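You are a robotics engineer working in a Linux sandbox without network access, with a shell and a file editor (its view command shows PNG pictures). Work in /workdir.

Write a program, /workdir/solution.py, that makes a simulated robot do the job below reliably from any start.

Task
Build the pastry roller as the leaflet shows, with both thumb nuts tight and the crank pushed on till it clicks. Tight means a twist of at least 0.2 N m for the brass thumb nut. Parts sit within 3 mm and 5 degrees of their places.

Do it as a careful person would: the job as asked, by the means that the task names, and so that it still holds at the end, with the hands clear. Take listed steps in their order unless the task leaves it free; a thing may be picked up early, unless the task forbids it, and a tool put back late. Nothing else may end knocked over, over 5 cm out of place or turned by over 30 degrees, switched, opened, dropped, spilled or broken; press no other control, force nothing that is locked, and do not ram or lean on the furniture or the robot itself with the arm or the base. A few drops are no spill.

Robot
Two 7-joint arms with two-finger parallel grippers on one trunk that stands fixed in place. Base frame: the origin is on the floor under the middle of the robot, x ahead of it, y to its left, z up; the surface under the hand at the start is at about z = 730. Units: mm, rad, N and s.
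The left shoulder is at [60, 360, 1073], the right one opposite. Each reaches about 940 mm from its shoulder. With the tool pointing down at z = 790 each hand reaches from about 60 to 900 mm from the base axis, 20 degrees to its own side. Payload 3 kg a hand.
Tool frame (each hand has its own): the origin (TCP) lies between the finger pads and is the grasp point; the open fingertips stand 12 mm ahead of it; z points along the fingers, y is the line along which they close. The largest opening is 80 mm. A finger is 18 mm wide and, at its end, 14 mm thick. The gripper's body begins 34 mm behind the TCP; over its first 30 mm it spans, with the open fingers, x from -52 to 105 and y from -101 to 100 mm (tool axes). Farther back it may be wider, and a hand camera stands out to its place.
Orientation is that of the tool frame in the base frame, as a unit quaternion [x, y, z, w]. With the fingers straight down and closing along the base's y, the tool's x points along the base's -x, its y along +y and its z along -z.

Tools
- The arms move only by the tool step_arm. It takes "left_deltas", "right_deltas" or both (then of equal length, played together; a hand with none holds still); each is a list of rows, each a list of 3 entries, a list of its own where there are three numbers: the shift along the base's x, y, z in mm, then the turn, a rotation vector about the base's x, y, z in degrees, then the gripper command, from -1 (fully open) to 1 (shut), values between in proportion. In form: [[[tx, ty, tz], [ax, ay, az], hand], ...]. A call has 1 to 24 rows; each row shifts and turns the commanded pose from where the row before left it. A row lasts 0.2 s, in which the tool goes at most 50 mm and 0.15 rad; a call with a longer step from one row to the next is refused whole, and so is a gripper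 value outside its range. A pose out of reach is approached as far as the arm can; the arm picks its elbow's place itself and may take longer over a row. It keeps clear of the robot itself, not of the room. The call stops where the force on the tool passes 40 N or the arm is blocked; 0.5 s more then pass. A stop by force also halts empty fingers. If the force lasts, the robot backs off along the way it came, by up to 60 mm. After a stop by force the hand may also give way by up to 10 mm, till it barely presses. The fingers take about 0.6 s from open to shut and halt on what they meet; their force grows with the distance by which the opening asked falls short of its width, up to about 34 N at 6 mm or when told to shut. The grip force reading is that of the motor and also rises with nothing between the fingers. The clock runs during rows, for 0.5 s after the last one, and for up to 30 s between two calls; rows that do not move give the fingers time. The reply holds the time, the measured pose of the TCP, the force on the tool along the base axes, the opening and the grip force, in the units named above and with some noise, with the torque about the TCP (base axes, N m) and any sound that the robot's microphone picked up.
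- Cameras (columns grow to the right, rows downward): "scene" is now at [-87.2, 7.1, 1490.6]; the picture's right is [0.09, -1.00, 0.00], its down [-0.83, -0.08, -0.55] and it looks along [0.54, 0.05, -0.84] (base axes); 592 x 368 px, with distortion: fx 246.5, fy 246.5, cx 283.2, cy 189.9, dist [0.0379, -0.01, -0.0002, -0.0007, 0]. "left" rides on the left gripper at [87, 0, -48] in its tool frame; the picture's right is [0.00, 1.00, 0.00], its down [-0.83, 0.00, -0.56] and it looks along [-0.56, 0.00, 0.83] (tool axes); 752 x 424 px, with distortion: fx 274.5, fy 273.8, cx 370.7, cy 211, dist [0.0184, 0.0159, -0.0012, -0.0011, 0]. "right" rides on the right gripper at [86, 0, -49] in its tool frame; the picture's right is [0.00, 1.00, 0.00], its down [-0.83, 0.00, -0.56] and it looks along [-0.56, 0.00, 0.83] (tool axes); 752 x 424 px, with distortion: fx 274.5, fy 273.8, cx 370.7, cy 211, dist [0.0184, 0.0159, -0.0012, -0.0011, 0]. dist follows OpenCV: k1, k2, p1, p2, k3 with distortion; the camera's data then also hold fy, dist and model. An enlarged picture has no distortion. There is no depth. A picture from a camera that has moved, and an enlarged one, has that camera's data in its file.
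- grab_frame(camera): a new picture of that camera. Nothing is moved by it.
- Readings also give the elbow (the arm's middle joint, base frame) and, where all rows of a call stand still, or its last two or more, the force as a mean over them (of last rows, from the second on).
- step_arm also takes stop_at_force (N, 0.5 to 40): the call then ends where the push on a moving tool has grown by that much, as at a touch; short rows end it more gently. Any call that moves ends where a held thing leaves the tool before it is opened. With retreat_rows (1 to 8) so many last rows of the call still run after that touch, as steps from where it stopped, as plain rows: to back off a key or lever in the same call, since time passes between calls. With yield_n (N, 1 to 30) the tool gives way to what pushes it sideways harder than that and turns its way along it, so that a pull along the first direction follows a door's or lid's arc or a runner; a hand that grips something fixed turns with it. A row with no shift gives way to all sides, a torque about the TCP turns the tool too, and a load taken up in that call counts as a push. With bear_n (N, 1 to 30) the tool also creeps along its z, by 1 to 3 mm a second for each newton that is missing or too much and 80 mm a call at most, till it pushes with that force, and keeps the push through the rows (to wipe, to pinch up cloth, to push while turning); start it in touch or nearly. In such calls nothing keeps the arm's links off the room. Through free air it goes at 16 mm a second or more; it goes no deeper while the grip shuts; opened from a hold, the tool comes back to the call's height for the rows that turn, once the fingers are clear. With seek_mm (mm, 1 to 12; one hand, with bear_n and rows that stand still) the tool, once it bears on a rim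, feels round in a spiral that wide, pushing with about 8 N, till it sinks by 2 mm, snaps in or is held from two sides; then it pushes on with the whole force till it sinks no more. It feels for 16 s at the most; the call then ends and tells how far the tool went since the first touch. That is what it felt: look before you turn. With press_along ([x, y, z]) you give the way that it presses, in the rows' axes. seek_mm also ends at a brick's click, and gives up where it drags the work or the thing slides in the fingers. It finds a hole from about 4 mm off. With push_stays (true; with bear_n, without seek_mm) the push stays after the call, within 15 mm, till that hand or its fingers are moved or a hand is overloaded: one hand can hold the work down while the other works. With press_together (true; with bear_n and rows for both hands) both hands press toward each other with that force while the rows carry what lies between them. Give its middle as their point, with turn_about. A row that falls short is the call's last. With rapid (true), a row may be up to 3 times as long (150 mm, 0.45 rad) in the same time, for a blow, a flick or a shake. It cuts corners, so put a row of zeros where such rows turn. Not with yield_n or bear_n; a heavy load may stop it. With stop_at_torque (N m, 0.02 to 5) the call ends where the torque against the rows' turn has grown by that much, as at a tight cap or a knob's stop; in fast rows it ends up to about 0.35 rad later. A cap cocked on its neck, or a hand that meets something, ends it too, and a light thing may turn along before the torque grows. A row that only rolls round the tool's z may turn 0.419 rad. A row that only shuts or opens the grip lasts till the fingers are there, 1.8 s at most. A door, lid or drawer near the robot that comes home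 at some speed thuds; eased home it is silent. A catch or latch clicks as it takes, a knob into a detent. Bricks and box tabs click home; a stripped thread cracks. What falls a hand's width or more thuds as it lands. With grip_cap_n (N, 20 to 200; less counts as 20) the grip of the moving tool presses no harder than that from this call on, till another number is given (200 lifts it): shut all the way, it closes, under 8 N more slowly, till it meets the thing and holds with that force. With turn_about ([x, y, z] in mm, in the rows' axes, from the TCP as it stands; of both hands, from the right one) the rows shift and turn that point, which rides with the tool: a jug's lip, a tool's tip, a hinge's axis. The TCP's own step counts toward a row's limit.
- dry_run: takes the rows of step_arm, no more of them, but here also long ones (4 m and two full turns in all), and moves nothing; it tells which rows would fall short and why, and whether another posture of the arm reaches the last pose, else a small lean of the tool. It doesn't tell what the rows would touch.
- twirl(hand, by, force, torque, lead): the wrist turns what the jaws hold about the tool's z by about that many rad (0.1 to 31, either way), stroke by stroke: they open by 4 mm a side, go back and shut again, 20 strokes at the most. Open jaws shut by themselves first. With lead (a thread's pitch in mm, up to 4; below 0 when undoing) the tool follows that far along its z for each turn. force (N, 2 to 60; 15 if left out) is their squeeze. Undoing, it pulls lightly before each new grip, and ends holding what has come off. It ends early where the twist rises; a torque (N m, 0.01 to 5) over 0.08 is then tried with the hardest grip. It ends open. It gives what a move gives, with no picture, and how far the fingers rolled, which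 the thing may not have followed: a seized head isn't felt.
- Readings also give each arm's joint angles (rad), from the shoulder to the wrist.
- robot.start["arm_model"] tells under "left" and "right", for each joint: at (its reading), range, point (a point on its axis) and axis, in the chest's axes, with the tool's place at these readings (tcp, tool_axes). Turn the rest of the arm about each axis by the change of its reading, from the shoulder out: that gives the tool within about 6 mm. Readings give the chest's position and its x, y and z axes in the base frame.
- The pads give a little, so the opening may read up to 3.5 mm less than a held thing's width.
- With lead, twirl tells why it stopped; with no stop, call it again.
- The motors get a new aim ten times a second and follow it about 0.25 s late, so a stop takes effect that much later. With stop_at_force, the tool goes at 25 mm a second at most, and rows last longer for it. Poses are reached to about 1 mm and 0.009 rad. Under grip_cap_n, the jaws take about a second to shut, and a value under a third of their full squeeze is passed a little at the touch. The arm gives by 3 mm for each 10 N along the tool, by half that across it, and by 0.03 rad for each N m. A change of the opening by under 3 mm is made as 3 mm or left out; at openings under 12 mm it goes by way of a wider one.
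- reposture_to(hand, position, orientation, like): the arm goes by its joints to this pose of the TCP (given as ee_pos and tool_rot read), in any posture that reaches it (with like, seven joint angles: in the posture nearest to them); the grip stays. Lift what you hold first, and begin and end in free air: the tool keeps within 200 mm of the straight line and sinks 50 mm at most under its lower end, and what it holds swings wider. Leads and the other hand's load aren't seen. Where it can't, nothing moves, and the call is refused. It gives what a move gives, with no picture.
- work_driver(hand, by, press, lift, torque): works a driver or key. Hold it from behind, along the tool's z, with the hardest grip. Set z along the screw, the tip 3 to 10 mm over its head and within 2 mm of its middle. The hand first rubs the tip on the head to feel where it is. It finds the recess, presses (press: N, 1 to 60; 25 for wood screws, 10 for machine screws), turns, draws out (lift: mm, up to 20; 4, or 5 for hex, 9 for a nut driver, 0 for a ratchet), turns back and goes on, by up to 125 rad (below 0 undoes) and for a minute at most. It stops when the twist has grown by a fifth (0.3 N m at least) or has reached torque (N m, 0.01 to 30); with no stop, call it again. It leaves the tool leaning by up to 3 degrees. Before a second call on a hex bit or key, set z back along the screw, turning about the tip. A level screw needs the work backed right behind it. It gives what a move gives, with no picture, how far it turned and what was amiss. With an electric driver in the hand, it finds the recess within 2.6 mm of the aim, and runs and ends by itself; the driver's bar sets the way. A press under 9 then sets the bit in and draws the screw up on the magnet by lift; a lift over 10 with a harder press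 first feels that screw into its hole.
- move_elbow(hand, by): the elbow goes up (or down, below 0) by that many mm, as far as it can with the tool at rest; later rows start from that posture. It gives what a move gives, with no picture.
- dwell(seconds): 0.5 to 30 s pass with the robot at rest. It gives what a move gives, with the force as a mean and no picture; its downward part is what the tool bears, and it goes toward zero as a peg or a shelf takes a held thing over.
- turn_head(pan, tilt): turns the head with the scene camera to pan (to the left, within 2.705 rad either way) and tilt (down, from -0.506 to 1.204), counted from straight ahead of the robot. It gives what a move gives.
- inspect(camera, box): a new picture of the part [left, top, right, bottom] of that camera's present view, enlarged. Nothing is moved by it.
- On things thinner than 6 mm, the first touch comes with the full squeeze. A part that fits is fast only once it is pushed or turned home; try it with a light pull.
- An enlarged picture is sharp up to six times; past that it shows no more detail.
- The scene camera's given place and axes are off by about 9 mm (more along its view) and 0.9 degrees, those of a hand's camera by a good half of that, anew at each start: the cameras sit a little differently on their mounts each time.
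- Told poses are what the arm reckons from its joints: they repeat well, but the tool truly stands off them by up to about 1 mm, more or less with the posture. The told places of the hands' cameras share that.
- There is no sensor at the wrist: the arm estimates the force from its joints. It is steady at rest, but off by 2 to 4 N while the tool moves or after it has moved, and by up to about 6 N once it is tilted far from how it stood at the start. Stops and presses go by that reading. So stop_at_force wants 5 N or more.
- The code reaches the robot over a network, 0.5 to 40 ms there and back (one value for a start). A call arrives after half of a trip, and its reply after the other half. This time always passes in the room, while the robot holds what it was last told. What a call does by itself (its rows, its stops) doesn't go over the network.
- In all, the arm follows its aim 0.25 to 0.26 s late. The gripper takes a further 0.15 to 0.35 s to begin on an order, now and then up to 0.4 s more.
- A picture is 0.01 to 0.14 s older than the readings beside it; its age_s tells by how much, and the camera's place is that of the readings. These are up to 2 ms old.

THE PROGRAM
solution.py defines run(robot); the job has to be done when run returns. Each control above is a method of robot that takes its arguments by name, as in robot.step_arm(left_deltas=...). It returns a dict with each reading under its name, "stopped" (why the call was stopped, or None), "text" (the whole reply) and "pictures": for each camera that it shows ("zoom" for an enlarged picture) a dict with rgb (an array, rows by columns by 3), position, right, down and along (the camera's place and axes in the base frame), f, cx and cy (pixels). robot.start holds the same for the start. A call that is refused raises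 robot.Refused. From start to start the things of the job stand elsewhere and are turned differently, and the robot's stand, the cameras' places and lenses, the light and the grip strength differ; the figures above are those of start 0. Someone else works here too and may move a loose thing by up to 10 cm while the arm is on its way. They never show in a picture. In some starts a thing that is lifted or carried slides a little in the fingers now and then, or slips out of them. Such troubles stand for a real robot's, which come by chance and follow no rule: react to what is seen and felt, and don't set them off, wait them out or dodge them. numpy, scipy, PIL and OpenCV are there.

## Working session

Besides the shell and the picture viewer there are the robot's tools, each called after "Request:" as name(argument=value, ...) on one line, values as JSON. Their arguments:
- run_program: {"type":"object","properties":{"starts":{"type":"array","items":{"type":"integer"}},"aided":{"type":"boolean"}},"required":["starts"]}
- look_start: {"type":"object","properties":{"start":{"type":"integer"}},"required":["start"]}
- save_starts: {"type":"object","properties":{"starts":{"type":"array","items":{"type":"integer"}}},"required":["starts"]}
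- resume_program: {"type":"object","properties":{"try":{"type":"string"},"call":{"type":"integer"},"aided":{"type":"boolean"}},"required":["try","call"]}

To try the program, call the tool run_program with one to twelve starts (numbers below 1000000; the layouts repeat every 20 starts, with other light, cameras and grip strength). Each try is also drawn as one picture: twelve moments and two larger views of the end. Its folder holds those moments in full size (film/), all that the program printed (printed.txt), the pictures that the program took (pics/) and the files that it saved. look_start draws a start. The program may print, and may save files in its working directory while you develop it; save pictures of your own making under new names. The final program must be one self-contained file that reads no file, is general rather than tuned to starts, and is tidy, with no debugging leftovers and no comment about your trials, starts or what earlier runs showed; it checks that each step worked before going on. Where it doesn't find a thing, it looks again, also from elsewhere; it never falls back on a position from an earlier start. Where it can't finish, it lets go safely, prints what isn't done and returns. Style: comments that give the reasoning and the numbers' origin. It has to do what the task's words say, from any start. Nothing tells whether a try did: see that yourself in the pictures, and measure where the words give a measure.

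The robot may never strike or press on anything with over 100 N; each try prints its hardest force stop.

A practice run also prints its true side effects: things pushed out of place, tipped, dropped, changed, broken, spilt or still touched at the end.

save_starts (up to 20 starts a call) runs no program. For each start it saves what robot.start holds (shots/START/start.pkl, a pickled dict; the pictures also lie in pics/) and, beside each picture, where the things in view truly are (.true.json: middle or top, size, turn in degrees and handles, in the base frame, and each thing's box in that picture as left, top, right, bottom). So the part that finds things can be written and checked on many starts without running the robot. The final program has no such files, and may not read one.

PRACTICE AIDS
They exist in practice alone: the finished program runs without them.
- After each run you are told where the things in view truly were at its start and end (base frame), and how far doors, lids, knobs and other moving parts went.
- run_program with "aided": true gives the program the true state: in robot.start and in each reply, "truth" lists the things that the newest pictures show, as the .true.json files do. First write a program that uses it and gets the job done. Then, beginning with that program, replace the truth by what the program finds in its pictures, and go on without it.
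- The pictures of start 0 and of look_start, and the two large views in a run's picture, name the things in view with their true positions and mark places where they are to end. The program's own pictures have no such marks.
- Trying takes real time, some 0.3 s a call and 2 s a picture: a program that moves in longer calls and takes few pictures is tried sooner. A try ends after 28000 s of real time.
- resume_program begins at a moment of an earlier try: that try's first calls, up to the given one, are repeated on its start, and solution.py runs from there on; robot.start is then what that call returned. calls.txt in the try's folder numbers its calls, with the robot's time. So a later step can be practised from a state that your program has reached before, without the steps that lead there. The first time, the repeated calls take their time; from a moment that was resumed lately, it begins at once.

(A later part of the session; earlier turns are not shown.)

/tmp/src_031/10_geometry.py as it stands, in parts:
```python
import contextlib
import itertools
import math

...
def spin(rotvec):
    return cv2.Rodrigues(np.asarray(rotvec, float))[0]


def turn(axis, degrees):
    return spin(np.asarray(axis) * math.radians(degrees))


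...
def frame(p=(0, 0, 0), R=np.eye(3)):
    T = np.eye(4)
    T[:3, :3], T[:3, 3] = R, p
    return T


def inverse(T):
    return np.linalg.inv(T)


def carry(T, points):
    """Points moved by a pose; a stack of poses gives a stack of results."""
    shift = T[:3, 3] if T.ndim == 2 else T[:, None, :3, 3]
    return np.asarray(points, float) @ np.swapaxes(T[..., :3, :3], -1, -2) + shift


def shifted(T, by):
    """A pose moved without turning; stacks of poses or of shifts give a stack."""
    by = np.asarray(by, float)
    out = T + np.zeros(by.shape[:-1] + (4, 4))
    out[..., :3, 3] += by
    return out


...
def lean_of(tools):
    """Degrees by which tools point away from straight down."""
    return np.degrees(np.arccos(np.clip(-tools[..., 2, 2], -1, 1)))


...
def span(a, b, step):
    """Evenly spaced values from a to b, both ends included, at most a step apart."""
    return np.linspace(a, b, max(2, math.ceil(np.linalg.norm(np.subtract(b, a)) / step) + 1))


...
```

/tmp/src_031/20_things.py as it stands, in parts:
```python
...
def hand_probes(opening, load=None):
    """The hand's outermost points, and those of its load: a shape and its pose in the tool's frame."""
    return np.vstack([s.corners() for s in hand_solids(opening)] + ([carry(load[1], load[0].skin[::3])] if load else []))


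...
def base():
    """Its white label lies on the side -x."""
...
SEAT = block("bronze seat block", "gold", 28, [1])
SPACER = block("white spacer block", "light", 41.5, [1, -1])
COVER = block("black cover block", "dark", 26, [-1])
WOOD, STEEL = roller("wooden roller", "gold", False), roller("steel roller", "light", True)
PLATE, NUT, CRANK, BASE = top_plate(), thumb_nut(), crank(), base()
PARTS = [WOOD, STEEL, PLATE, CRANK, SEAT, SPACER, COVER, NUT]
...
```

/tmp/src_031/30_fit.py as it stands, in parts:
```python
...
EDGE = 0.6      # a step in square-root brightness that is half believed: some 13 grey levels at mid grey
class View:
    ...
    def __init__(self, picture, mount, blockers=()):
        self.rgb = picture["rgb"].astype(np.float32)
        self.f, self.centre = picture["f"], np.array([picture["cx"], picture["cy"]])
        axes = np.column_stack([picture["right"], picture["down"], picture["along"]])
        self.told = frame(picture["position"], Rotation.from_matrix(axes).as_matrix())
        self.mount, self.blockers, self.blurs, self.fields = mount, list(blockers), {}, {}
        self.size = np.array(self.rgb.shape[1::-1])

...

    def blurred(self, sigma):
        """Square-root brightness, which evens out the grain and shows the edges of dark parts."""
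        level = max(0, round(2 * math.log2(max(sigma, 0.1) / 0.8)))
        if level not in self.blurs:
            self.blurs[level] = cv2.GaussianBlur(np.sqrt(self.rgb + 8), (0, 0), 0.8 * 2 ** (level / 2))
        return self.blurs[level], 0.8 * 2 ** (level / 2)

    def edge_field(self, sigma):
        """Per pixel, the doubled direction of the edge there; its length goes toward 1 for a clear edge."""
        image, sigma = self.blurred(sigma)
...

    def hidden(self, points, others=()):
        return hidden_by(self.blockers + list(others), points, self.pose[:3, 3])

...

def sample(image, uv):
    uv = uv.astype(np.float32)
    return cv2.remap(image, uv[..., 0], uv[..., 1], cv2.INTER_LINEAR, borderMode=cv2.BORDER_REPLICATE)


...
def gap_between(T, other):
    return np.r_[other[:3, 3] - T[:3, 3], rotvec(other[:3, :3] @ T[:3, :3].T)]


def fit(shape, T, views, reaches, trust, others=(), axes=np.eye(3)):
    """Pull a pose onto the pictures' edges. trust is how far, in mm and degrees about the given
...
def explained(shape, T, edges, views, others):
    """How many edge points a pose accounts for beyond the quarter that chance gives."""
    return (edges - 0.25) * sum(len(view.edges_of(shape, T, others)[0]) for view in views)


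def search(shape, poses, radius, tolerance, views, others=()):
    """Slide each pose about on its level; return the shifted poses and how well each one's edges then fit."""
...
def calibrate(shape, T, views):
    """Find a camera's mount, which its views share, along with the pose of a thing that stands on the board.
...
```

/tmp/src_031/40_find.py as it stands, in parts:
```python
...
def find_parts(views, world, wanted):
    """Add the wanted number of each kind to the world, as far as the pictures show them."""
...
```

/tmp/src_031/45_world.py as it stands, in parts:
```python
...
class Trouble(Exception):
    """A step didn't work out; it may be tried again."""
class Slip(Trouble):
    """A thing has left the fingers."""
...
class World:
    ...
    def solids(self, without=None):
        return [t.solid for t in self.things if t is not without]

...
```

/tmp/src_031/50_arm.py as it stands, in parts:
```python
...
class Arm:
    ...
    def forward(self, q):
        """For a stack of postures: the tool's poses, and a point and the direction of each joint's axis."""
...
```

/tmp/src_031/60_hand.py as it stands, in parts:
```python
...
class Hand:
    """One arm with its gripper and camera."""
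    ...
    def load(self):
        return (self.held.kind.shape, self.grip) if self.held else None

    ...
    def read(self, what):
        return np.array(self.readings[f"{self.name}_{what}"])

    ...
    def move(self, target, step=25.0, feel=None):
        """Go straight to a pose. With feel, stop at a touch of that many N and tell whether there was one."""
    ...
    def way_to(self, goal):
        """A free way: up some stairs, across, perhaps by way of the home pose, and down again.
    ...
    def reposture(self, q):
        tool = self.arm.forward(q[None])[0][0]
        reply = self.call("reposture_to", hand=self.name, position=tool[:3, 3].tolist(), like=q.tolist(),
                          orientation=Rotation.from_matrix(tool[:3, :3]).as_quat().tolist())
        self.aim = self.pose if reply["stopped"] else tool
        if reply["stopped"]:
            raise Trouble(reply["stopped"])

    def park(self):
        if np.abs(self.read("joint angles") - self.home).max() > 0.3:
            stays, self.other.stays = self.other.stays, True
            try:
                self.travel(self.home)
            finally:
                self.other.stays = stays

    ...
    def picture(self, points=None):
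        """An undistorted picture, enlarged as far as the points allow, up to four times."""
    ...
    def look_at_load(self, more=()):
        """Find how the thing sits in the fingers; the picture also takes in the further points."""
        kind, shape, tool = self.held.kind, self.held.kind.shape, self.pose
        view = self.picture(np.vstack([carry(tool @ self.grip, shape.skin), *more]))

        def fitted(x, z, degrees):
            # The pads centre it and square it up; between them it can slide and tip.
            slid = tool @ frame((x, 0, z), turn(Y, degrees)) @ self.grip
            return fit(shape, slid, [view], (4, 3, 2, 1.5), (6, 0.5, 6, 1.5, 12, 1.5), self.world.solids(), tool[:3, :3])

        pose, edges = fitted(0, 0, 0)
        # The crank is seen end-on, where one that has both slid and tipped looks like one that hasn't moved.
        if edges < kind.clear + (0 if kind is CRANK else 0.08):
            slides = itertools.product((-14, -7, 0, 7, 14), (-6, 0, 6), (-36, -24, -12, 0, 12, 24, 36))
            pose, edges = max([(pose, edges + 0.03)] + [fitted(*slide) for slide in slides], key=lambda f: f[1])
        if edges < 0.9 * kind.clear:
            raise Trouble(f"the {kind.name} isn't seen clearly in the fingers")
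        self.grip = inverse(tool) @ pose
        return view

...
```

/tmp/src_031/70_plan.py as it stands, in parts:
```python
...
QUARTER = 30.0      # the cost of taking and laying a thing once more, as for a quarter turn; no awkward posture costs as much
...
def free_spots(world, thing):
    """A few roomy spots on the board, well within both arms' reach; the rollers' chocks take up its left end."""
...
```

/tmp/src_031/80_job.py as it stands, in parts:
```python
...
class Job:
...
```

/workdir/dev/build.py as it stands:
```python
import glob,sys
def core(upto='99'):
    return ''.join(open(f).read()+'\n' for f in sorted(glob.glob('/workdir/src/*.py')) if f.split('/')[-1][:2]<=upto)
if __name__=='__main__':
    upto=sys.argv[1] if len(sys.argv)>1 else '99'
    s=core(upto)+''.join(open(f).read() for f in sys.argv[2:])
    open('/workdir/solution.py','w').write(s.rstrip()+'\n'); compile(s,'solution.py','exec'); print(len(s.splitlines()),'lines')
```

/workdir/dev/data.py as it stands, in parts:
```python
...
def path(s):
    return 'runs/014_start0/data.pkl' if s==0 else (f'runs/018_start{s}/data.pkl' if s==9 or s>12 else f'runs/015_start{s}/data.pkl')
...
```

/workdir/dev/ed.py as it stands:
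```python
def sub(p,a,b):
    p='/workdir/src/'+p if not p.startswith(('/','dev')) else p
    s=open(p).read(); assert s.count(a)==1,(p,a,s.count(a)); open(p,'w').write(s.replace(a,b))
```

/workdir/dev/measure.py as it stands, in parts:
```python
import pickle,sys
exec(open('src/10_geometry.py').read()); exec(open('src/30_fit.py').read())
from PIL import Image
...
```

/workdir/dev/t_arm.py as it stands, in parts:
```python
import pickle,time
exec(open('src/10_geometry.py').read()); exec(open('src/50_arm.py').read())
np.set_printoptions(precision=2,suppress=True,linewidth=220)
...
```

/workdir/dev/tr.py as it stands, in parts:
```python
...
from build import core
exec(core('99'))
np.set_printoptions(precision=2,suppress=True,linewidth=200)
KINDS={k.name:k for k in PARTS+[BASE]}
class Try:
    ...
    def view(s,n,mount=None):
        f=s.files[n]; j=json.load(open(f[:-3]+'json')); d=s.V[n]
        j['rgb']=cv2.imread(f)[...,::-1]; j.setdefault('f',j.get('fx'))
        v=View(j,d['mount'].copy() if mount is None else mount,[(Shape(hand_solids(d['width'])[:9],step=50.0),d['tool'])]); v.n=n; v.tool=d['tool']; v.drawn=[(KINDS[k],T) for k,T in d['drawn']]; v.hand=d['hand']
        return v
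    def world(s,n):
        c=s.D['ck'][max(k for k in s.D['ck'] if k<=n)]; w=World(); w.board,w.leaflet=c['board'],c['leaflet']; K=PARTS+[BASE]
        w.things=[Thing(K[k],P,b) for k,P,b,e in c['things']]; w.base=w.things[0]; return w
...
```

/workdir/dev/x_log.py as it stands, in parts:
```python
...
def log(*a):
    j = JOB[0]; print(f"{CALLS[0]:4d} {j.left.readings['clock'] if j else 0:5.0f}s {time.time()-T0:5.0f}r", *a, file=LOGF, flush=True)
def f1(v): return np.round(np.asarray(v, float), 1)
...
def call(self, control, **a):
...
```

```bash
cd /workdir; export OMP_NUM_THREADS=1; cat > dev/t_load.py <<'E'
exec(open('/workdir/dev/tr.py').read().split("if __name__")[0])
import re,os
def loads(pat,want):
    for d in sorted(glob.glob('/workdir/runs/'+pat)):
        if not os.path.exists(d+'/dev.pkl'): continue
        t=Try(os.path.basename(d)); first=False
        for l in open(d+'/log.txt'):
            if ' taken ' in l: first=True
            m=re.search(r'load \[(.*?)\] \[(.*?)\] edges ([\d.]+) fits (\d+)',l)
            if m:
                n=int(l.split()[0]); kind,T=[(KINDS[k],T) for k,T in t.V[n]['drawn'] if k!='base'][0]
                a=np.r_[np.array(m[1].split(),float),np.radians(np.array(m[2].split(),float))]
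                if want(kind,first,a,int(m[4])):
                    v=t.view(n); g=inverse(v.tool)@T; prior=frame(g[:3,3]-a[:3],spin(-a[3:])@g[:3,:3])
                    w=t.world(n); w.things=[x for x in w.things if x.built]
                    yield d[-3:],n,kind,v,prior,a,w
                first=False
if __name__=='__main__':
  for name,n,kind,v,prior,a,w in loads('03[01]_*',lambda k,f,a,n:k is CRANK and f):
    tool=v.tool; out=[]
    for dz in (0,-5,5):
        P=shifted(prior,dz*Z)
        fits=[]
        for z in (0,-6,6):
            T,e=fit(kind.shape,tool@shifted(P,z*Z),[v],(4,3,2,1.5),(4,0.5,6,1.5,1,1.5),w.solids(),tool[:3,:3]); fits.append((T,e))
        T,e=fits[0]; T2,e2=max(fits,key=lambda f:f[1])
        g=gap_between(prior,inverse(tool)@T); g2=gap_between(prior,inverse(tool)@T2)
        out.append(f"{g[[0,2]].round(1)} {np.degrees(g[4]):.1f} {e:.2f}"+(f" | {g2[[0,2]].round(1)} {e2:.2f}" if e2>e+0.03 else ''))
    print(name,n,a[[0,2]],np.degrees(a[4]).round(1),'::',' ;; '.join(out))
E
python dev/t_load.py
```

```text
t26 480 [-3.1  0.4] -3.3 :: [-1.6  3. ] 0.0 0.45 ;; [-0.1 -4.1] -0.0 0.16 | [-1.6  3.1] 0.45 ;; [-1.9  3.7] 0.2 0.45
t49 483 [ 0.9 -0.4] 0.3 :: [ 0.9 -0.4] 0.1 0.50 ;; [ 2.  -4.8] 0.1 0.17 | [ 0.9 -0.4] 0.50 ;; [-0.   3.9] 0.1 0.10 | [ 0.9 -0.4] 0.50
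t62 526 [ 0.8 -2.2] -0.3 :: [ 0.8 -2.2] -0.2 0.51 ;; [ 1.3 -5.8] -0.1 0.16 | [ 0.8 -2.2] 0.51 ;; [0.3 5.5] 0.2 0.15 | [ 0.9 -2.2] 0.52
t63 489 [-0.3 -1.6] -0.0 :: [-0.3 -1.5] 0.0 0.46 ;; [-0.3 -1.6] -0.0 0.46 ;; [1.  6.5] 0.2 0.10 | [-0.3 -1.6] 0.46
t65 437 [ 0.7 -2.2] -3.1 :: [1.8 0.3] -0.2 0.43 ;; [-2.1 -4.3] -0.0 0.11 | [1.8 0.3] 0.43 ;; [-3.1  5.4] 0.3 0.24 | [1.8 0.2] 0.42
t73 426 [-2.5 -6.7] -4.9 :: [ 0.2 -1.6] 0.7 0.47 ;; [-0.  -2.1] 0.4 0.39 ;; [-0.9  6.4] 0.0 0.12 | [ 0.1 -1.6] 0.47
t73 463 [-2.3 -6.7] -6.1 :: [-0.1 -1.7] -0.4 0.48 ;; [ 0.7 -2.3] -0.2 0.30 | [-0.1 -1.8] 0.48 ;; [-0.8  3.8] -0.5 0.12 | [-0.1 -1.8] 0.47
t73 500 [-0.  -0.4] -0.3 :: [ 0.  -0.4] -0.2 0.50 ;; [ 0.6 -4.5] 0.0 0.10 | [ 0.  -0.4] 0.51 ;; [0.4 5.5] 0.2 0.13 | [ 0.  -0.4] 0.50
t73 535 [ 1.2 -1.9] -0.7 :: [ 1.2 -1.9] -0.5 0.47 ;; [ 1.2 -4.4] -0.1 0.12 | [ 1.2 -1.9] 0.47 ;; [0.7 5. ] 0.3 0.15 | [ 1.2 -1.9] 0.47
t75 437 [0.4 0.1] -1.0 :: [0.2 0.5] -0.6 0.50 ;; [-0.3 -4.5] 0.1 0.12 | [0.3 0.5] 0.50 ;; [-0.2  4.4] 0.0 0.14 | [0.5 1. ] 0.50
100 500 [ 2.  -1.1] -0.1 :: [ 2.  -1.1] -0.1 0.38 ;; [-0.1 -5.4] 0.0 0.11 | [ 2.  -1.1] 0.38 ;; [0.4 1.5] -0.3 0.12 | [ 2.  -1.1] 0.38
102 535 [-0.5  0.1] -5.5 :: [ 2.2 -1.4] -0.2 0.17 | [1.9 4.5] 0.43 ;; [ 0.6 -4.9] -0.0 0.10 | [ 2.4 -1.5] 0.18 ;; [1.9 4.5] -0.0 0.43
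103 433 [1.9 0.1] 0.4 :: [1.8 0.1] 0.3 0.55 ;; [ 1.  -6.6] 0.2 0.10 | [1.8 0.1] 0.55 ;; [0.2 7.9] 0.3 0.16 | [ 2.  -0.1] 0.58
104 498 [ 0.3 -2.3] -0.3 :: [ 0.5 -2. ] 0.0 0.38 ;; [ 0.4 -2.3] -0.2 0.38 ;; [1.8 6.6] 0.4 0.10 | [ 0.5 -2. ] 0.38
105 662 [-2.9  0.6] 22.4 :: [0.4 0.7] -0.3 0.42 ;; [ 1.4 -6.3] -0.0 0.11 | [0.5 0.6] 0.43 ;; [0.1 6.9] 0.4 0.12 | [0.5 0.6] 0.44
106 440 [-1.2 -7.1] -6.0 :: [ 0.3 -1.6] -0.3 0.28 ;; [-0.2 -4.7] 0.0 0.13 | [ 0.2 -1.5] 0.28 ;; [-0.5  7. ] 0.1 0.09 | [ 1.4 -2.2] 0.36
107 433 [-0.3 -1.3] -0.5 :: [-0.2 -1.2] -0.3 0.50 ;; [ 0.4 -4.9] 0.1 0.15 | [-0.1 -0.9] 0.49 ;; [-1.   7.1] -0.0 0.09 | [-0.2 -1.3] 0.50
108 482 [ 1.1 -0.5] -0.0 :: [ 1.1 -0.5] -0.0 0.39 ;; [-0.1 -5.3] 0.0 0.06 | [ 1.1 -0.5] 0.39 ;; [-0.8  3.6] -0.4 0.14 | [ 1.1 -0.5] 0.39
109 492 [-0.8  0.2] -0.6 :: [-0.7  0.2] -0.4 0.48 ;; [ 2.  -5.7] 0.1 0.15 | [-0.7  0.2] 0.48 ;; [-1.2  5.5] -0.1 0.11 | [-0.8  0.3] 0.47
110 517 [-0.4  0.3] -2.6 :: [0.9 2.4] 0.1 0.42 ;; [ 1.3 -6. ] -0.0 0.09 | [0.6 2.4] 0.43 ;; [0.9 3.2] 0.5 0.43
```

```bash
cd /workdir; export OMP_NUM_THREADS=1; cat > /tmp/t13.py <<'E'
exec(open('/workdir/dev/t_load.py').read().split("\nif __name__")[0])
for name,n,kind,v,prior,a,w in loads(sys.argv[1],lambda k,f,a,n:(n>1 and k is not CRANK) or (k is CRANK and f and sys.argv[1][:2]=='03')):
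    tool=v.tool; shape=kind.shape; others=w.solids()
    xs,tip=((0,),1) if kind is CRANK else ((-14,-7,0,7,14),12)
    def fitted(x,z,d): return fit(shape,tool@frame((x,0,z),turn(Y,d))@prior,[v],(4,3,2,1.5),(6,0.5,6,1.5,tip,1.5),others,tool[:3,:3])
    f0=fitted(0,0,0); fs=[fitted(*s) for s in itertools.product(xs,(-6,0,6),tip*np.arange(-3,4))]
    ex=lambda f:explained(shape,*f,[v],others)
    def sh(f): g=gap_between(prior,inverse(tool)@f[0]); return f"{g[[0,2]].round(1)} {np.degrees(g[4]):.0f} {f[1]:.2f} {ex(f):.0f}"
    print(name,n,kind.name[:6],'first',sh(f0),'| share',sh(max(fs,key=lambda f:f[1])),'| expl',sh(max(fs,key=ex)),flush=True)
E
(python /tmp/t13.py '02[67]_*' > /tmp/l1.txt 2>&1; python /tmp/t13.py '030_*' >> /tmp/l1.txt 2>&1) & python /tmp/t13.py '031_*' > /tmp/l2.txt 2>&1; wait; cat /tmp/l1.txt /tmp/l2.txt | sed -E 's/ +/ /g; s/\[ /[/g'
```

```text
t60 318 top pl first [-1. -1.3] -0 0.43 61 | share [-2.5 -1.2] -0 0.72 156 | expl [-2.5 -1.2] -0 0.72 156
t64 187 bronze first [-3.2 0.4] -1 0.29 12 | share [-25.3 0. ] -0 0.74 97 | expl [-25.3 0. ] -0 0.74 97
t64 193 bronze first [-0.2 1.2] 3 0.27 4 | share [-8.2 -0.2] 31 0.80 158 | expl [-8.2 -0.2] 31 0.80 158
t64 202 bronze first [-2.5 1. ] -4 0.38 31 | share [-1.7 0.1] 19 0.81 145 | expl [-1.6 0. ] 19 0.81 145
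t64 205 bronze first [1.2 2.7] 9 0.41 46 | share [0.1 5.8] 19 0.82 163 | expl [0.3 5.7] 19 0.82 164
t26 480 crank first [-1.6 3. ] -0 0.44 49 | share [-3.5 0.6] -3 0.50 69 | expl [-3.5 0.6] -3 0.50 69
t49 483 crank first [1.1 0.2] 1 0.50 64 | share [0.7 -0.8] -1 0.51 66 | expl [0.7 -0.8] -1 0.51 66
t62 526 crank first [0.8 -2.2] -0 0.51 68 | share [-0.4 -4.5] -3 0.53 77 | expl [-0.4 -4.5] -3 0.53 77
t63 489 crank first [-0.3 -1.5] 0 0.46 47 | share [-1.7 -4.1] -3 0.47 49 | expl [-1.7 -4.1] -3 0.47 49
t65 437 crank first [1.8 0.3] -0 0.43 52 | share [1. -1.4] -2 0.45 61 | expl [1. -1.4] -2 0.45 61
t73 426 crank first [0.2 -1.6] 1 0.46 56 | share [0.6 -0.8] 2 0.47 57 | expl [0.6 -0.8] 2 0.47 57
t73 463 crank first [-0.1 -1.7] -0 0.47 58 | share [-0.2 -1.8] -1 0.48 58 | expl [-0.2 -1.8] -1 0.48 58
t73 500 crank first [0. -0.4] -0 0.50 68 | share [0. -0.4] -0 0.50 68 | expl [-1.1 -2.8] -3 0.50 72
t73 535 crank first [1.3 -1.9] -1 0.47 55 | share [1.2 -1.9] -1 0.47 56 | expl [0.1 -3.8] -3 0.47 56
t75 216 white first [-0.3 0.8] 1 0.33 19 | share [0.5 4.4] -0 0.76 119 | expl [0.5 4.4] -0 0.76 119
t75 437 crank first [0.3 0.5] -1 0.50 69 | share [0.5 1. ] 0 0.50 73 | expl [-0.4 -2. ] -3 0.50 74
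100 121 bronze first [-3. 4.7] 9 0.49 84 | share [-1. 3.9] -1 0.81 195 | expl [-1. 3.9] -1 0.81 195
100 236 white first [-1.7 3.3] 3 0.37 39 | share [-2.5 5. ] 0 0.88 198 | expl [-2.5 5. ] 0 0.88 198
100 267 white first [-0.6 0.3] -0 0.31 20 | share [-0.6 4.1] 0 0.86 196 | expl [-0.6 4.1] 0 0.86 196
100 500 crank first [2. -1.1] -0 0.38 32 | share [2. -1.1] -0 0.38 32 | expl [0.7 -3.7] -3 0.38 35
102 535 crank first [2.5 -1.6] -0 0.18 -17 | share [0.5 2.3] -3 0.48 67 | expl [0.5 2.3] -3 0.48 67
103 212 white first [-0.4 0.1] 0 0.63 117 | share [-0.5 0.2] 0 0.64 117 | expl [-0.5 0.2] 0 0.64 117
103 433 crank first [1.8 0.1] 0 0.55 101 | share [2. -0.] 1 0.58 110 | expl [2. -0.] 1 0.58 110
104 376 top pl first [0.2 -0.5] -1 0.57 123 | share [-1.2 -0.3] -0 0.61 138 | expl [-1.2 -0.3] -0 0.61 138
104 442 thumb first [-1. 0.8] 1 0.55 32 | share [-10. -10.8] -2 0.60 50 | expl [-0.7 0.1] -2 0.58 56
104 446 thumb first [4.8 -2.5] 0 0.49 44 | share [9.3 11.3] 2 0.58 35 | expl [-4.7 2.6] -0 0.53 55
104 450 thumb first [0.2 0.2] -0 0.55 32 | share [1. -0.6] -2 0.62 62 | expl [1. -0.6] -2 0.62 62
104 454 thumb first [-0.9 0.7] 0 0.62 60 | share [-11.4 -9.6] 0 0.65 58 | expl [-0.4 0.4] 0 0.62 61
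104 498 crank first [0.5 -2. ] 0 0.38 30 | share [0.2 -2.4] -1 0.38 30 | expl [1.9 0.3] 3 0.37 30
105 662 crank first [0.4 0.6] -0 0.42 42 | share [0.6 0.7] -0 0.42 43 | expl [2.2 2.8] 3 0.41 43
106 440 crank first [0.3 -1.5] -0 0.28 9 | share [3. 0.3] 3 0.41 40 | expl [3. 0.3] 3 0.41 40
107 89 bronze first [-0.4 0.1] 3 0.36 33 | share [-0. 4.1] -0 0.89 194 | expl [-0. 4.1] -0 0.89 194
107 178 white first [-0.5 0.4] 1 0.35 33 | share [0.2 6.9] -1 0.78 164 | expl [0.2 6.9] -1 0.78 164
107 433 crank first [-0.1 -1. ] -0 0.49 64 | share [0.8 0.6] 2 0.50 60 | expl [-0.1 -1. ] -0 0.49 64
108 482 crank first [1.1 -0.5] -0 0.39 35 | share [1.1 -0.5] -0 0.39 35 | expl [1.1 -0.5] -0 0.39 35
109 267 black first [-1.9 -0.8] 0 0.82 121 | share [-1.9 -0.8] 0 0.82 121 | expl [-1.9 -0.8] 0 0.82 121
109 492 crank first [-0.7 0.2] -0 0.47 55 | share [-0.7 0.2] -0 0.47 55 | expl [-0.7 0.2] -0 0.47 55
110 210 white first [-0.9 1.7] 2 0.31 19 | share [-0. 5.9] -1 0.81 177 | expl [-0. 5.9] -1 0.81 177
110 241 steel first [0.4 3.3] 1 0.57 107 | share [0.4 3.3] 1 0.57 108 | expl [0.4 3.3] 1 0.57 108
110 352 thumb first [8.1 -3.4] 9 0.25 -0 | share [-0.1 4.7] 0 0.76 82 | expl [-0.1 4.7] 0 0.76 82
110 517 crank first [0.9 2.3] 0 0.42 44 | share [-0.6 0.4] -3 0.47 53 | expl [-0.6 0.4] -3 0.47 53
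```

```bash
cd /workdir; export OMP_NUM_THREADS=1; cat >> dev/ed.py <<'E'
def between(p,a,b,new):
    p='/workdir/src/'+p; s=open(p).read(); i=s.index(a); j=s.index(b,i); open(p,'w').write(s[:i]+new+s[j:])
E
cat > /tmp/e5.py <<'E'
exec(open('/workdir/dev/ed.py').read())
between('60_hand.py','        kind, shape, tool = self.held.kind','        self.grip = inverse(tool) @ pose','''        kind, shape, tool, others = self.held.kind, self.held.kind.shape, self.pose, self.world.solids()
        view = self.picture(np.vstack([carry(tool @ self.grip, shape.skin), *more]))
        # The pads centre it and square it up; between them it can slide and tip.
        slides, tip, least = itertools.product(range(-14, 15, 7), (-6, 0, 6), range(-36, 37, 12)), 12, 0.9 * kind.clear
        if kind is CRANK:
            # Seen end-on before the dark pads, it shows few edges, and a tip looks like a slide. But held in
            # its middle, between hub and handle, it can only slide along the fingers.
            slides, tip, least = [(0, -6, 0), (0, 6, 0)], 1, 0.25

        def fitted(x, z, degrees):
            slid = tool @ frame((x, 0, z), turn(Y, degrees)) @ self.grip
            return fit(shape, slid, [view], (4, 3, 2, 1.5), (6, 0.5, 6, 1.5, tip, 1.5), others, tool[:3, :3])

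        pose, edges = fitted(0, 0, 0)
        if edges < kind.clear + 0.08:
            fits = [(pose, edges + 0.05)] + [fitted(*slide) for slide in slides]
            pose, edges = max(fits, key=lambda f: explained(shape, *f, [view], others))
        if edges < least:
            raise Trouble(f"the {kind.name} isn't seen clearly in the fingers")
''')
between('30_fit.py','    def blurred(self, sigma):','    def hidden(self','''    def blurred(self, sigma):
        """Square-root brightness, which evens out the grain and shows the edges of dark parts, and the blur taken."""
        sigma = blur_step(sigma)
        return blurred(self, sigma), sigma

    def edge_field(self, sigma):
        return edge_field(self, blur_step(sigma))

''')
sub('30_fit.py','self.mount, self.blockers, self.blurs, self.fields = mount, list(blockers), {}, {}','self.mount, self.blockers = mount, list(blockers)')
sub('30_fit.py','self.rgb = picture["rgb"].astype(np.float32)','self.rgb = picture["rgb"]')
sub('30_fit.py','''def sample(image, uv):''','''def blur_step(sigma):
    """Blurs come in steps, so that they can be used again."""
    return 0.8 * 2 ** (max(0, round(2 * math.log2(max(sigma, 0.1) / 0.8))) / 2)


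@functools.lru_cache(16)
def blurred(view, sigma):
    return cv2.GaussianBlur(np.sqrt(view.rgb.astype(np.float32) + 8), (0, 0), sigma)


@functools.lru_cache(8)
def edge_field(view, sigma):
    """Per pixel, the doubled direction of the edge there; its length goes toward 1 for a clear edge."""
    gy, gx = np.multiply(np.gradient(blurred(view, sigma), axis=(0, 1)), 2.5 * sigma)
    field = np.dstack([(gx * gx - gy * gy).sum(2), 2 * (gx * gy).sum(2)])
    field /= (gx * gx + gy * gy).sum(2, keepdims=True) + EDGE ** 2
    field = cv2.GaussianBlur(field, (0, 0), sigma)
    field[[0, -1]] = field[:, [0, -1]] = 0
    return field


def sample(image, uv):''')
sub('10_geometry.py','import contextlib\n','import contextlib\nimport functools\n')
E
python /tmp/e5.py; cat > /tmp/t14.py <<'E'
import sys,resource
if len(sys.argv)>1:
    import glob; src=''.join(open(f).read()+'\n' for f in sorted(glob.glob(sys.argv[1]+'/*.py')))
    exec(open('/workdir/dev/tr.py').read().split("if __name__")[0].replace("exec(core('99'))","exec(src)"))
else: exec(open('/workdir/dev/tr.py').read().split("if __name__")[0])
rss=lambda:resource.getrusage(resource.RUSAGE_SELF).ru_maxrss//1024
t=Try('031_start103'); print('start',rss()); ns=sorted(t.V); print(ns[:32])
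w=t.world(min(t.D['ck'])); m=np.eye(4)
t0=time.time(); vs=[t.view(n,m) for n in ns[4:12]]; print(calibrate(BASE.shape,w.base.pose,vs)[1],rss(),time.time()-t0)
t0=time.time(); vs=[t.view(n) for n in ns[20:30]]; w.things=w.things[:1]; find_parts(vs,w,{k:k.count for k in PARTS}); print(len(w.things),rss(),time.time()-t0)
E
python /tmp/t14.py /tmp/src_031 & python /tmp/t14.py > /tmp/l2.txt; wait; cat /tmp/l2.txt
```

```text
start 90
[5, 7, 10, 12, 14, 16, 18, 20, 22, 25, 27, 29, 33, 35, 37, 39, 41, 45, 47, 49, 51, 53, 55, 57, 61, 63, 65, 67, 69, 71, 74, 78]
0.6667754475985285 269 1.893122673034668
13 400 19.045021533966064
start 90
[5, 7, 10, 12, 14, 16, 18, 20, 22, 25, 27, 29, 33, 35, 37, 39, 41, 45, 47, 49, 51, 53, 55, 57, 61, 63, 65, 67, 69, 71, 74, 78]
0.6667754475985285 207 1.9465556144714355
13 251 19.69234347343445
```

```bash
cd /workdir; export OMP_NUM_THREADS=1; cat > /tmp/e6.py <<'E'
exec(open('/workdir/dev/ed.py').read())
between('70_plan.py','    kind, world, lies = thing.kind, hand.world, []','    if not options:','''    kind, world, lies = thing.kind, hand.world, [[], [], [], []]
    rests = {(rest @ twin)[2].round(2).tobytes(): rest @ twin for rest, _ in kind.rests for twin in kind.twins}.values()
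    corners = {width: hand_probes(width + 12) for width in {grasp.width for grasp in grasps}}
    for (k, grasp), rest, tilt in itertools.product(enumerate(grasps), rests, (0, -10, 10)):
        # Let go 10 degrees off, a block or a nut still drops on the face that is down.
        R = turn(rest[:3, :3] @ grasp.pose[:3, 1], tilt) @ rest[:3, :3]
        lie = frame(-(kind.shape.skin @ R[2]).min() * Z, R)
        lean = lean_of(lie @ grasp.pose)
        if lean < Hand.LEAN:
            # Where the hand would touch down first, the thing is let go over the board; from more than 5 mm it may
            # land in any way, which is rated worse than any number of quarter turns that are still wanting.
            drop = max(0, Hand.ROOM + 0.2 - carry(lie @ grasp.pose, corners[grasp.width])[:, 2].min())
            quarters = round(1 - (step.places[:, 2, :3] @ rest[2, :3]).max()) if drop < 5 else 3
            cost = costs[k] + QUARTER * quarters + abs(tilt) / 10 + drop / 3
            lies[quarters].append((cost + (lean / 25) ** 2, cost, k, shifted(lie, drop * Z)))
    lies = [lie[1:] for some in lies for lie in sorted(some, key=lambda lie: lie[0])[:7]]
    options = [(cost + extra, k, frame(spot, turn(Z, yaw)) @ lie)
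               for (spot, extra), (cost, k, lie), yaw in itertools.product(free_spots(world, thing), lies, range(0, 360, 20))]
''')
E
python /tmp/e6.py; (timeout 200 python dev/t_lay.py 5 "[CRANK,SEAT,COVER,SPACER]" 14 > /tmp/l1.txt 2>&1 &); timeout 200 python dev/t_lay.py 2 "[NUT]" 5 > /tmp/l2.txt 2>&1; sleep 5; cat /tmp/l1.txt /tmp/l2.txt; for s in 100 102 105; do W=150 bash dev/lg.sh 031_start$s | grep -E -A14 "SLIP" | grep -E "SLIP|plan|aside|laid|slide_in|TROUBLE" ; done
```

```text
65 crank rest 1 [581. -55.] room 5 ['r w7 0/0 up [0, 0, -1]', 'direct 12'] 2s
71 bronze rest 3 [ 562. -162.] room 30 ['r w18 30/50 up [0, 1, 0]', 'direct 12'] 9s
49 black  rest 1 [784.  19.] room 21 ['l w26 0/0 up [1, 0, 0]', 'r w58 30/50 up [0, 0, 1]', 'direct 1'] 19s
48 white  rest 1 [577. 102.] room 8 ['l w58 10/10 up [1, 0, 0]', 'direct 12'] 8s
64 crank rest 1 [272. -83.] room 29 ['direct 12'] 1s
59 bronze rest 3 [473. -15.] room 66 ['l w18 40/40 up [0, 1, 0]', 'direct 11'] 7s
59 black  rest 1 [706.  88.] room 7 ['l w58 0/0 up [1, 0, 0]', 'direct 13'] 11s
67 white  rest 2 [ 312. -258.] room 6 ['r w18 40/40 up [0, 0, 1]', 'direct 1'] 6s
50 crank rest 1 [ 628. -207.] room 148 ['direct 9'] 0s
59 bronze rest 1 [ 597. -109.] room 5 ['r w58 30/50 up [0, 0, 1]', 'direct 1'] 5s
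71 black  rest 3 [ 715. -336.] room 25 ['r w18 30/50 up [0, 1, 0]', 'direct 11'] 4s
48 white  rest 1 [ 460. -254.] room 33 ['r w58 30/50 up [0, 0, 1]', 'direct 1'] 6s
59 crank rest 1 [517. -36.] room 26 ['direct 10'] 1s
52 bronze rest 3 [ 432. -129.] room 20 ['r w18 20/60 up [0, 1, 0]', 'direct 13'] 3s
71 thumb  rest 1 [538.  57.] room 16 ['r w25.5 30/50 up [0, 0, 1]', 'direct 2'] 22s
59 thumb  rest 2 [ 658. -281.] room 102 ['r w25.5 30/50 up [1, 0, 0]', 'direct 13'] 6s
62 thumb  rest 1 [530. 138.] room 26 ['l w25.5 50/30 up [0, 0, 1]', 'direct 1'] 18s
60 thumb  rest 1 [ 308. -147.] room 17 ['l w25.5 0/0 up [1, 0, 0]', 'l w25.5 30/50 up [0, 0, 1]', 'direct 1'] 29s
66 thumb  rest 2 [ 472. -212.] room 81 ['r w25.5 50/30 up [1, 0, 0]', 'l w25.5 30/50 up [0, 0, 1]', 'direct 1'] 27s
 175 * SLIP step_arm right white from [288.9 102.3 775.4] at [289.3 102.4 815.6] w 0.0
 175 !! TROUBLE in take the white has slipped out
 215 plan white [290.1 104.7 759.2] right w 18 lean 0 cost 1.0 -> left white spacer
 223 plan white [289.4 102.8 758.8] right w 18 lean 0 cost 1.0 -> left white spacer
 242 slide_in True miss [15.9 0.2 0.5] F [0.5 1.6 0.]
 89 * SLIP reposture_to right bronze from [637.6 -222.7 807.4] at [638.2 -223.4 908.2] w 0.0
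 89 !! TROUBLE in seat the bronze has slipped out
 127 plan bronze [639.1 -222.3 752.] right w 18 lean 0 cost 1.2 -> right bronze seat
 134 plan bronze [639.2 -222.4 752.6] right w 18 lean 0 cost 1.2 -> right bronze seat
 139 !! TROUBLE in take the bronze doesn't lie as it did
 162 plan bronze [611.6 -179.3 752.] right w 18 lean 0 cost 1.3 -> right bronze seat
 169 plan bronze [611.8 -178.8 752.] right w 18 lean 0 cost 1.3 -> right bronze seat
 172 * SLIP reposture_to right white from [653.8 -292.8 919.2] at [626.8 -191. 920.3] w 0.0
 172 !! TROUBLE in seat the white has slipped out
 212 plan white [627.8 -110.7 758.8] right w 18 lean 0 cost 1.5 -> right white spacer
 220 plan white [627.8 -110.8 758.8] right w 18 lean 0 cost 1.5 -> right white spacer
 230 * SLIP reposture_to right white from [627.5 -110.9 820.8] at [628.1 -109.8 917.2] w 0.0
 230 !! TROUBLE in seat the white has slipped out
 252 plan white [630.7 -259.8 747.1] right w 58 lean 20 cost 43.7 -> ASIDE
 259 plan white [630.8 -259.6 747.] right w 58 lean 20 cost 43.8 -> ASIDE
 269 plan white [483.2 -149.6 758.8] right w 18 lean 0 cost 1.1 -> left white spacer
 269 aside to [483.2 -149.6 760.] up [0.2 0. -1.]
 276 laid [483.4 -149.1 758.8]
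 276 plan white [483.4 -149.1 758.8] right w 18 lean 0 cost 1.0 -> right white spacer
 559 * SLIP reposture_to right thumb nut from [513.4 -406.5 793.4] at [518.4 -407.5 868.] w 0.0
 559 !! TROUBLE in seat the thumb nut has slipped out
 599 plan thumb nut [521.6 -407.7 740.] right w 25.5 lean 0 cost 2.5 -> left thumb nut
 608 plan thumb nut [521.5 -407.4 740.] right w 25.5 lean 0 cost 2.5 -> left thumb nut
 624 slide_in True miss [7.3 0.4 0.4] F [0.2 0.2 -1.4]
```

```bash
cd /workdir; export OMP_NUM_THREADS=1; cat > dev/x_drop.py <<'E'

# ---- development only: let things fall on their way, to practise the recovery
DROPPED = set(); RNG = [None]
CHANCE = {WOOD: 1, STEEL: 1, PLATE: 1, CRANK: 1, SEAT: .3, SPACER: .3, COVER: .3, NUT: .4}
_seat0 = Job.seat; _travel0 = Hand.travel; ARMED = [None]
def seat0(self, hand, step):
    if RNG[0] is None: RNG[0] = np.random.default_rng(int(abs(hand.camera[:3, 3].sum()) * 1e4) + DEV.get('seed', 0))
    key = (step.kind, sum(t.built for t in self.world.things))
    if key not in DROPPED:
        DROPPED.add(key)
        if RNG[0].random() < CHANCE[step.kind]: ARMED[0] = hand
    try: _seat0(self, hand, step)
    finally: ARMED[0] = None
Job.seat = seat0
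def travel0(self, goal):
    if ARMED[0] is not self or not self.held: return _travel0(self, goal)
    ARMED[0] = None; self.other.park()
    way = [self.read('joint angles')] + self.way_to(goal)
    fine = [(i, q) for i, (a, b) in enumerate(zip(way, way[1:])) for q in span(a, b, 0.02)[1:]]
    P = self.arm.forward(np.array([q for _, q in fine]))[0][:, :3, 3]
    s = np.r_[0, np.cumsum(np.linalg.norm(np.diff(P, axis=0), axis=1))]; k = int(np.searchsorted(s, RNG[0].uniform(0.25, 1) * s[-1])); k = min(k, len(fine) - 1)
    for q in way[1:fine[k][0] + 1] + [fine[k][1]]:
        for stage in span(self.read('joint angles'), q, 2.0)[1:]: self.reposture(stage)
    d = (P[min(k + 8, len(P) - 1)] - P[k]) * [1, 1, 0]; d = d * min(1, 45 / (np.linalg.norm(d) + 1e-6))
    name = self.held.kind.name; log('   DROP', name, f1(self.pose[:3, 3]), 'base', f1(self.world.base.place), 'moving', f1(d))
    self.held = None; w = float(self.read('width')); self.opening = min(w + 8, 80); self.move(self.aim) if not d.any() else self.move(shifted(self.aim, d), 12)
    self.call('dwell', seconds=2)
    raise Slip(f'the {name} was dropped')
Hand.travel = travel0
_survey0 = Job.survey
def survey0(self):
    seen = {}
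    _p = Hand.picture
    def pic(h, *a):
        v = _p(h, *a)
        for x in h.readings.get('truth') or []: seen[(x['name'], tuple(np.round(np.array(x['centre']) / 6)))] = x
        return v
    Hand.picture = pic
    try: _survey0(self)
    finally: Hand.picture = _p
    kind = next(s.kind for g in self.groups for s in g if not s.done); key = kind.name.split()[0].replace('top', 'plate')
    log('   TRUE', [(x['name'][:12], f1(x['centre']).tolist(), x.get('tilt'), x.get('turn')) for x in seen.values() if key in x['name']])
Job.survey = survey0
E
python dev/build.py 99 dev/x_log.py dev/x_drop.py; rm -rf /tmp/src_032; cp -r src /tmp/src_032; python - <<'E'
import pickle
D=pickle.load(open('/workdir/runs/030_start62/dev.pkl','rb')); v=D['views'][max(D['views'])]; print(v['truth'][:2])
E
```

```text
2058 lines
[{'name': 'bronze seat block', 'centre': [529.0, -61.0, 768.0], 'size': [18.0, 58.0, 28.0], 'yaw': 92.0, 'tilt': 0, 'foot_top_z': [754.0, 782.0]}, {'name': 'white spacer block', 'centre': [529.0, -61.0, 803.0], 'size': [18.0, 58.0, 42.0], 'yaw': 92.0, 'tilt': 0, 'foot_top_z': [782.0, 823.0]}]
```

```bash
cd /workdir; sed -i "s/x.get('turn')/x.get('yaw')/" dev/x_drop.py; python dev/build.py 99 dev/x_log.py dev/x_drop.py
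```

```text
2058 lines
```

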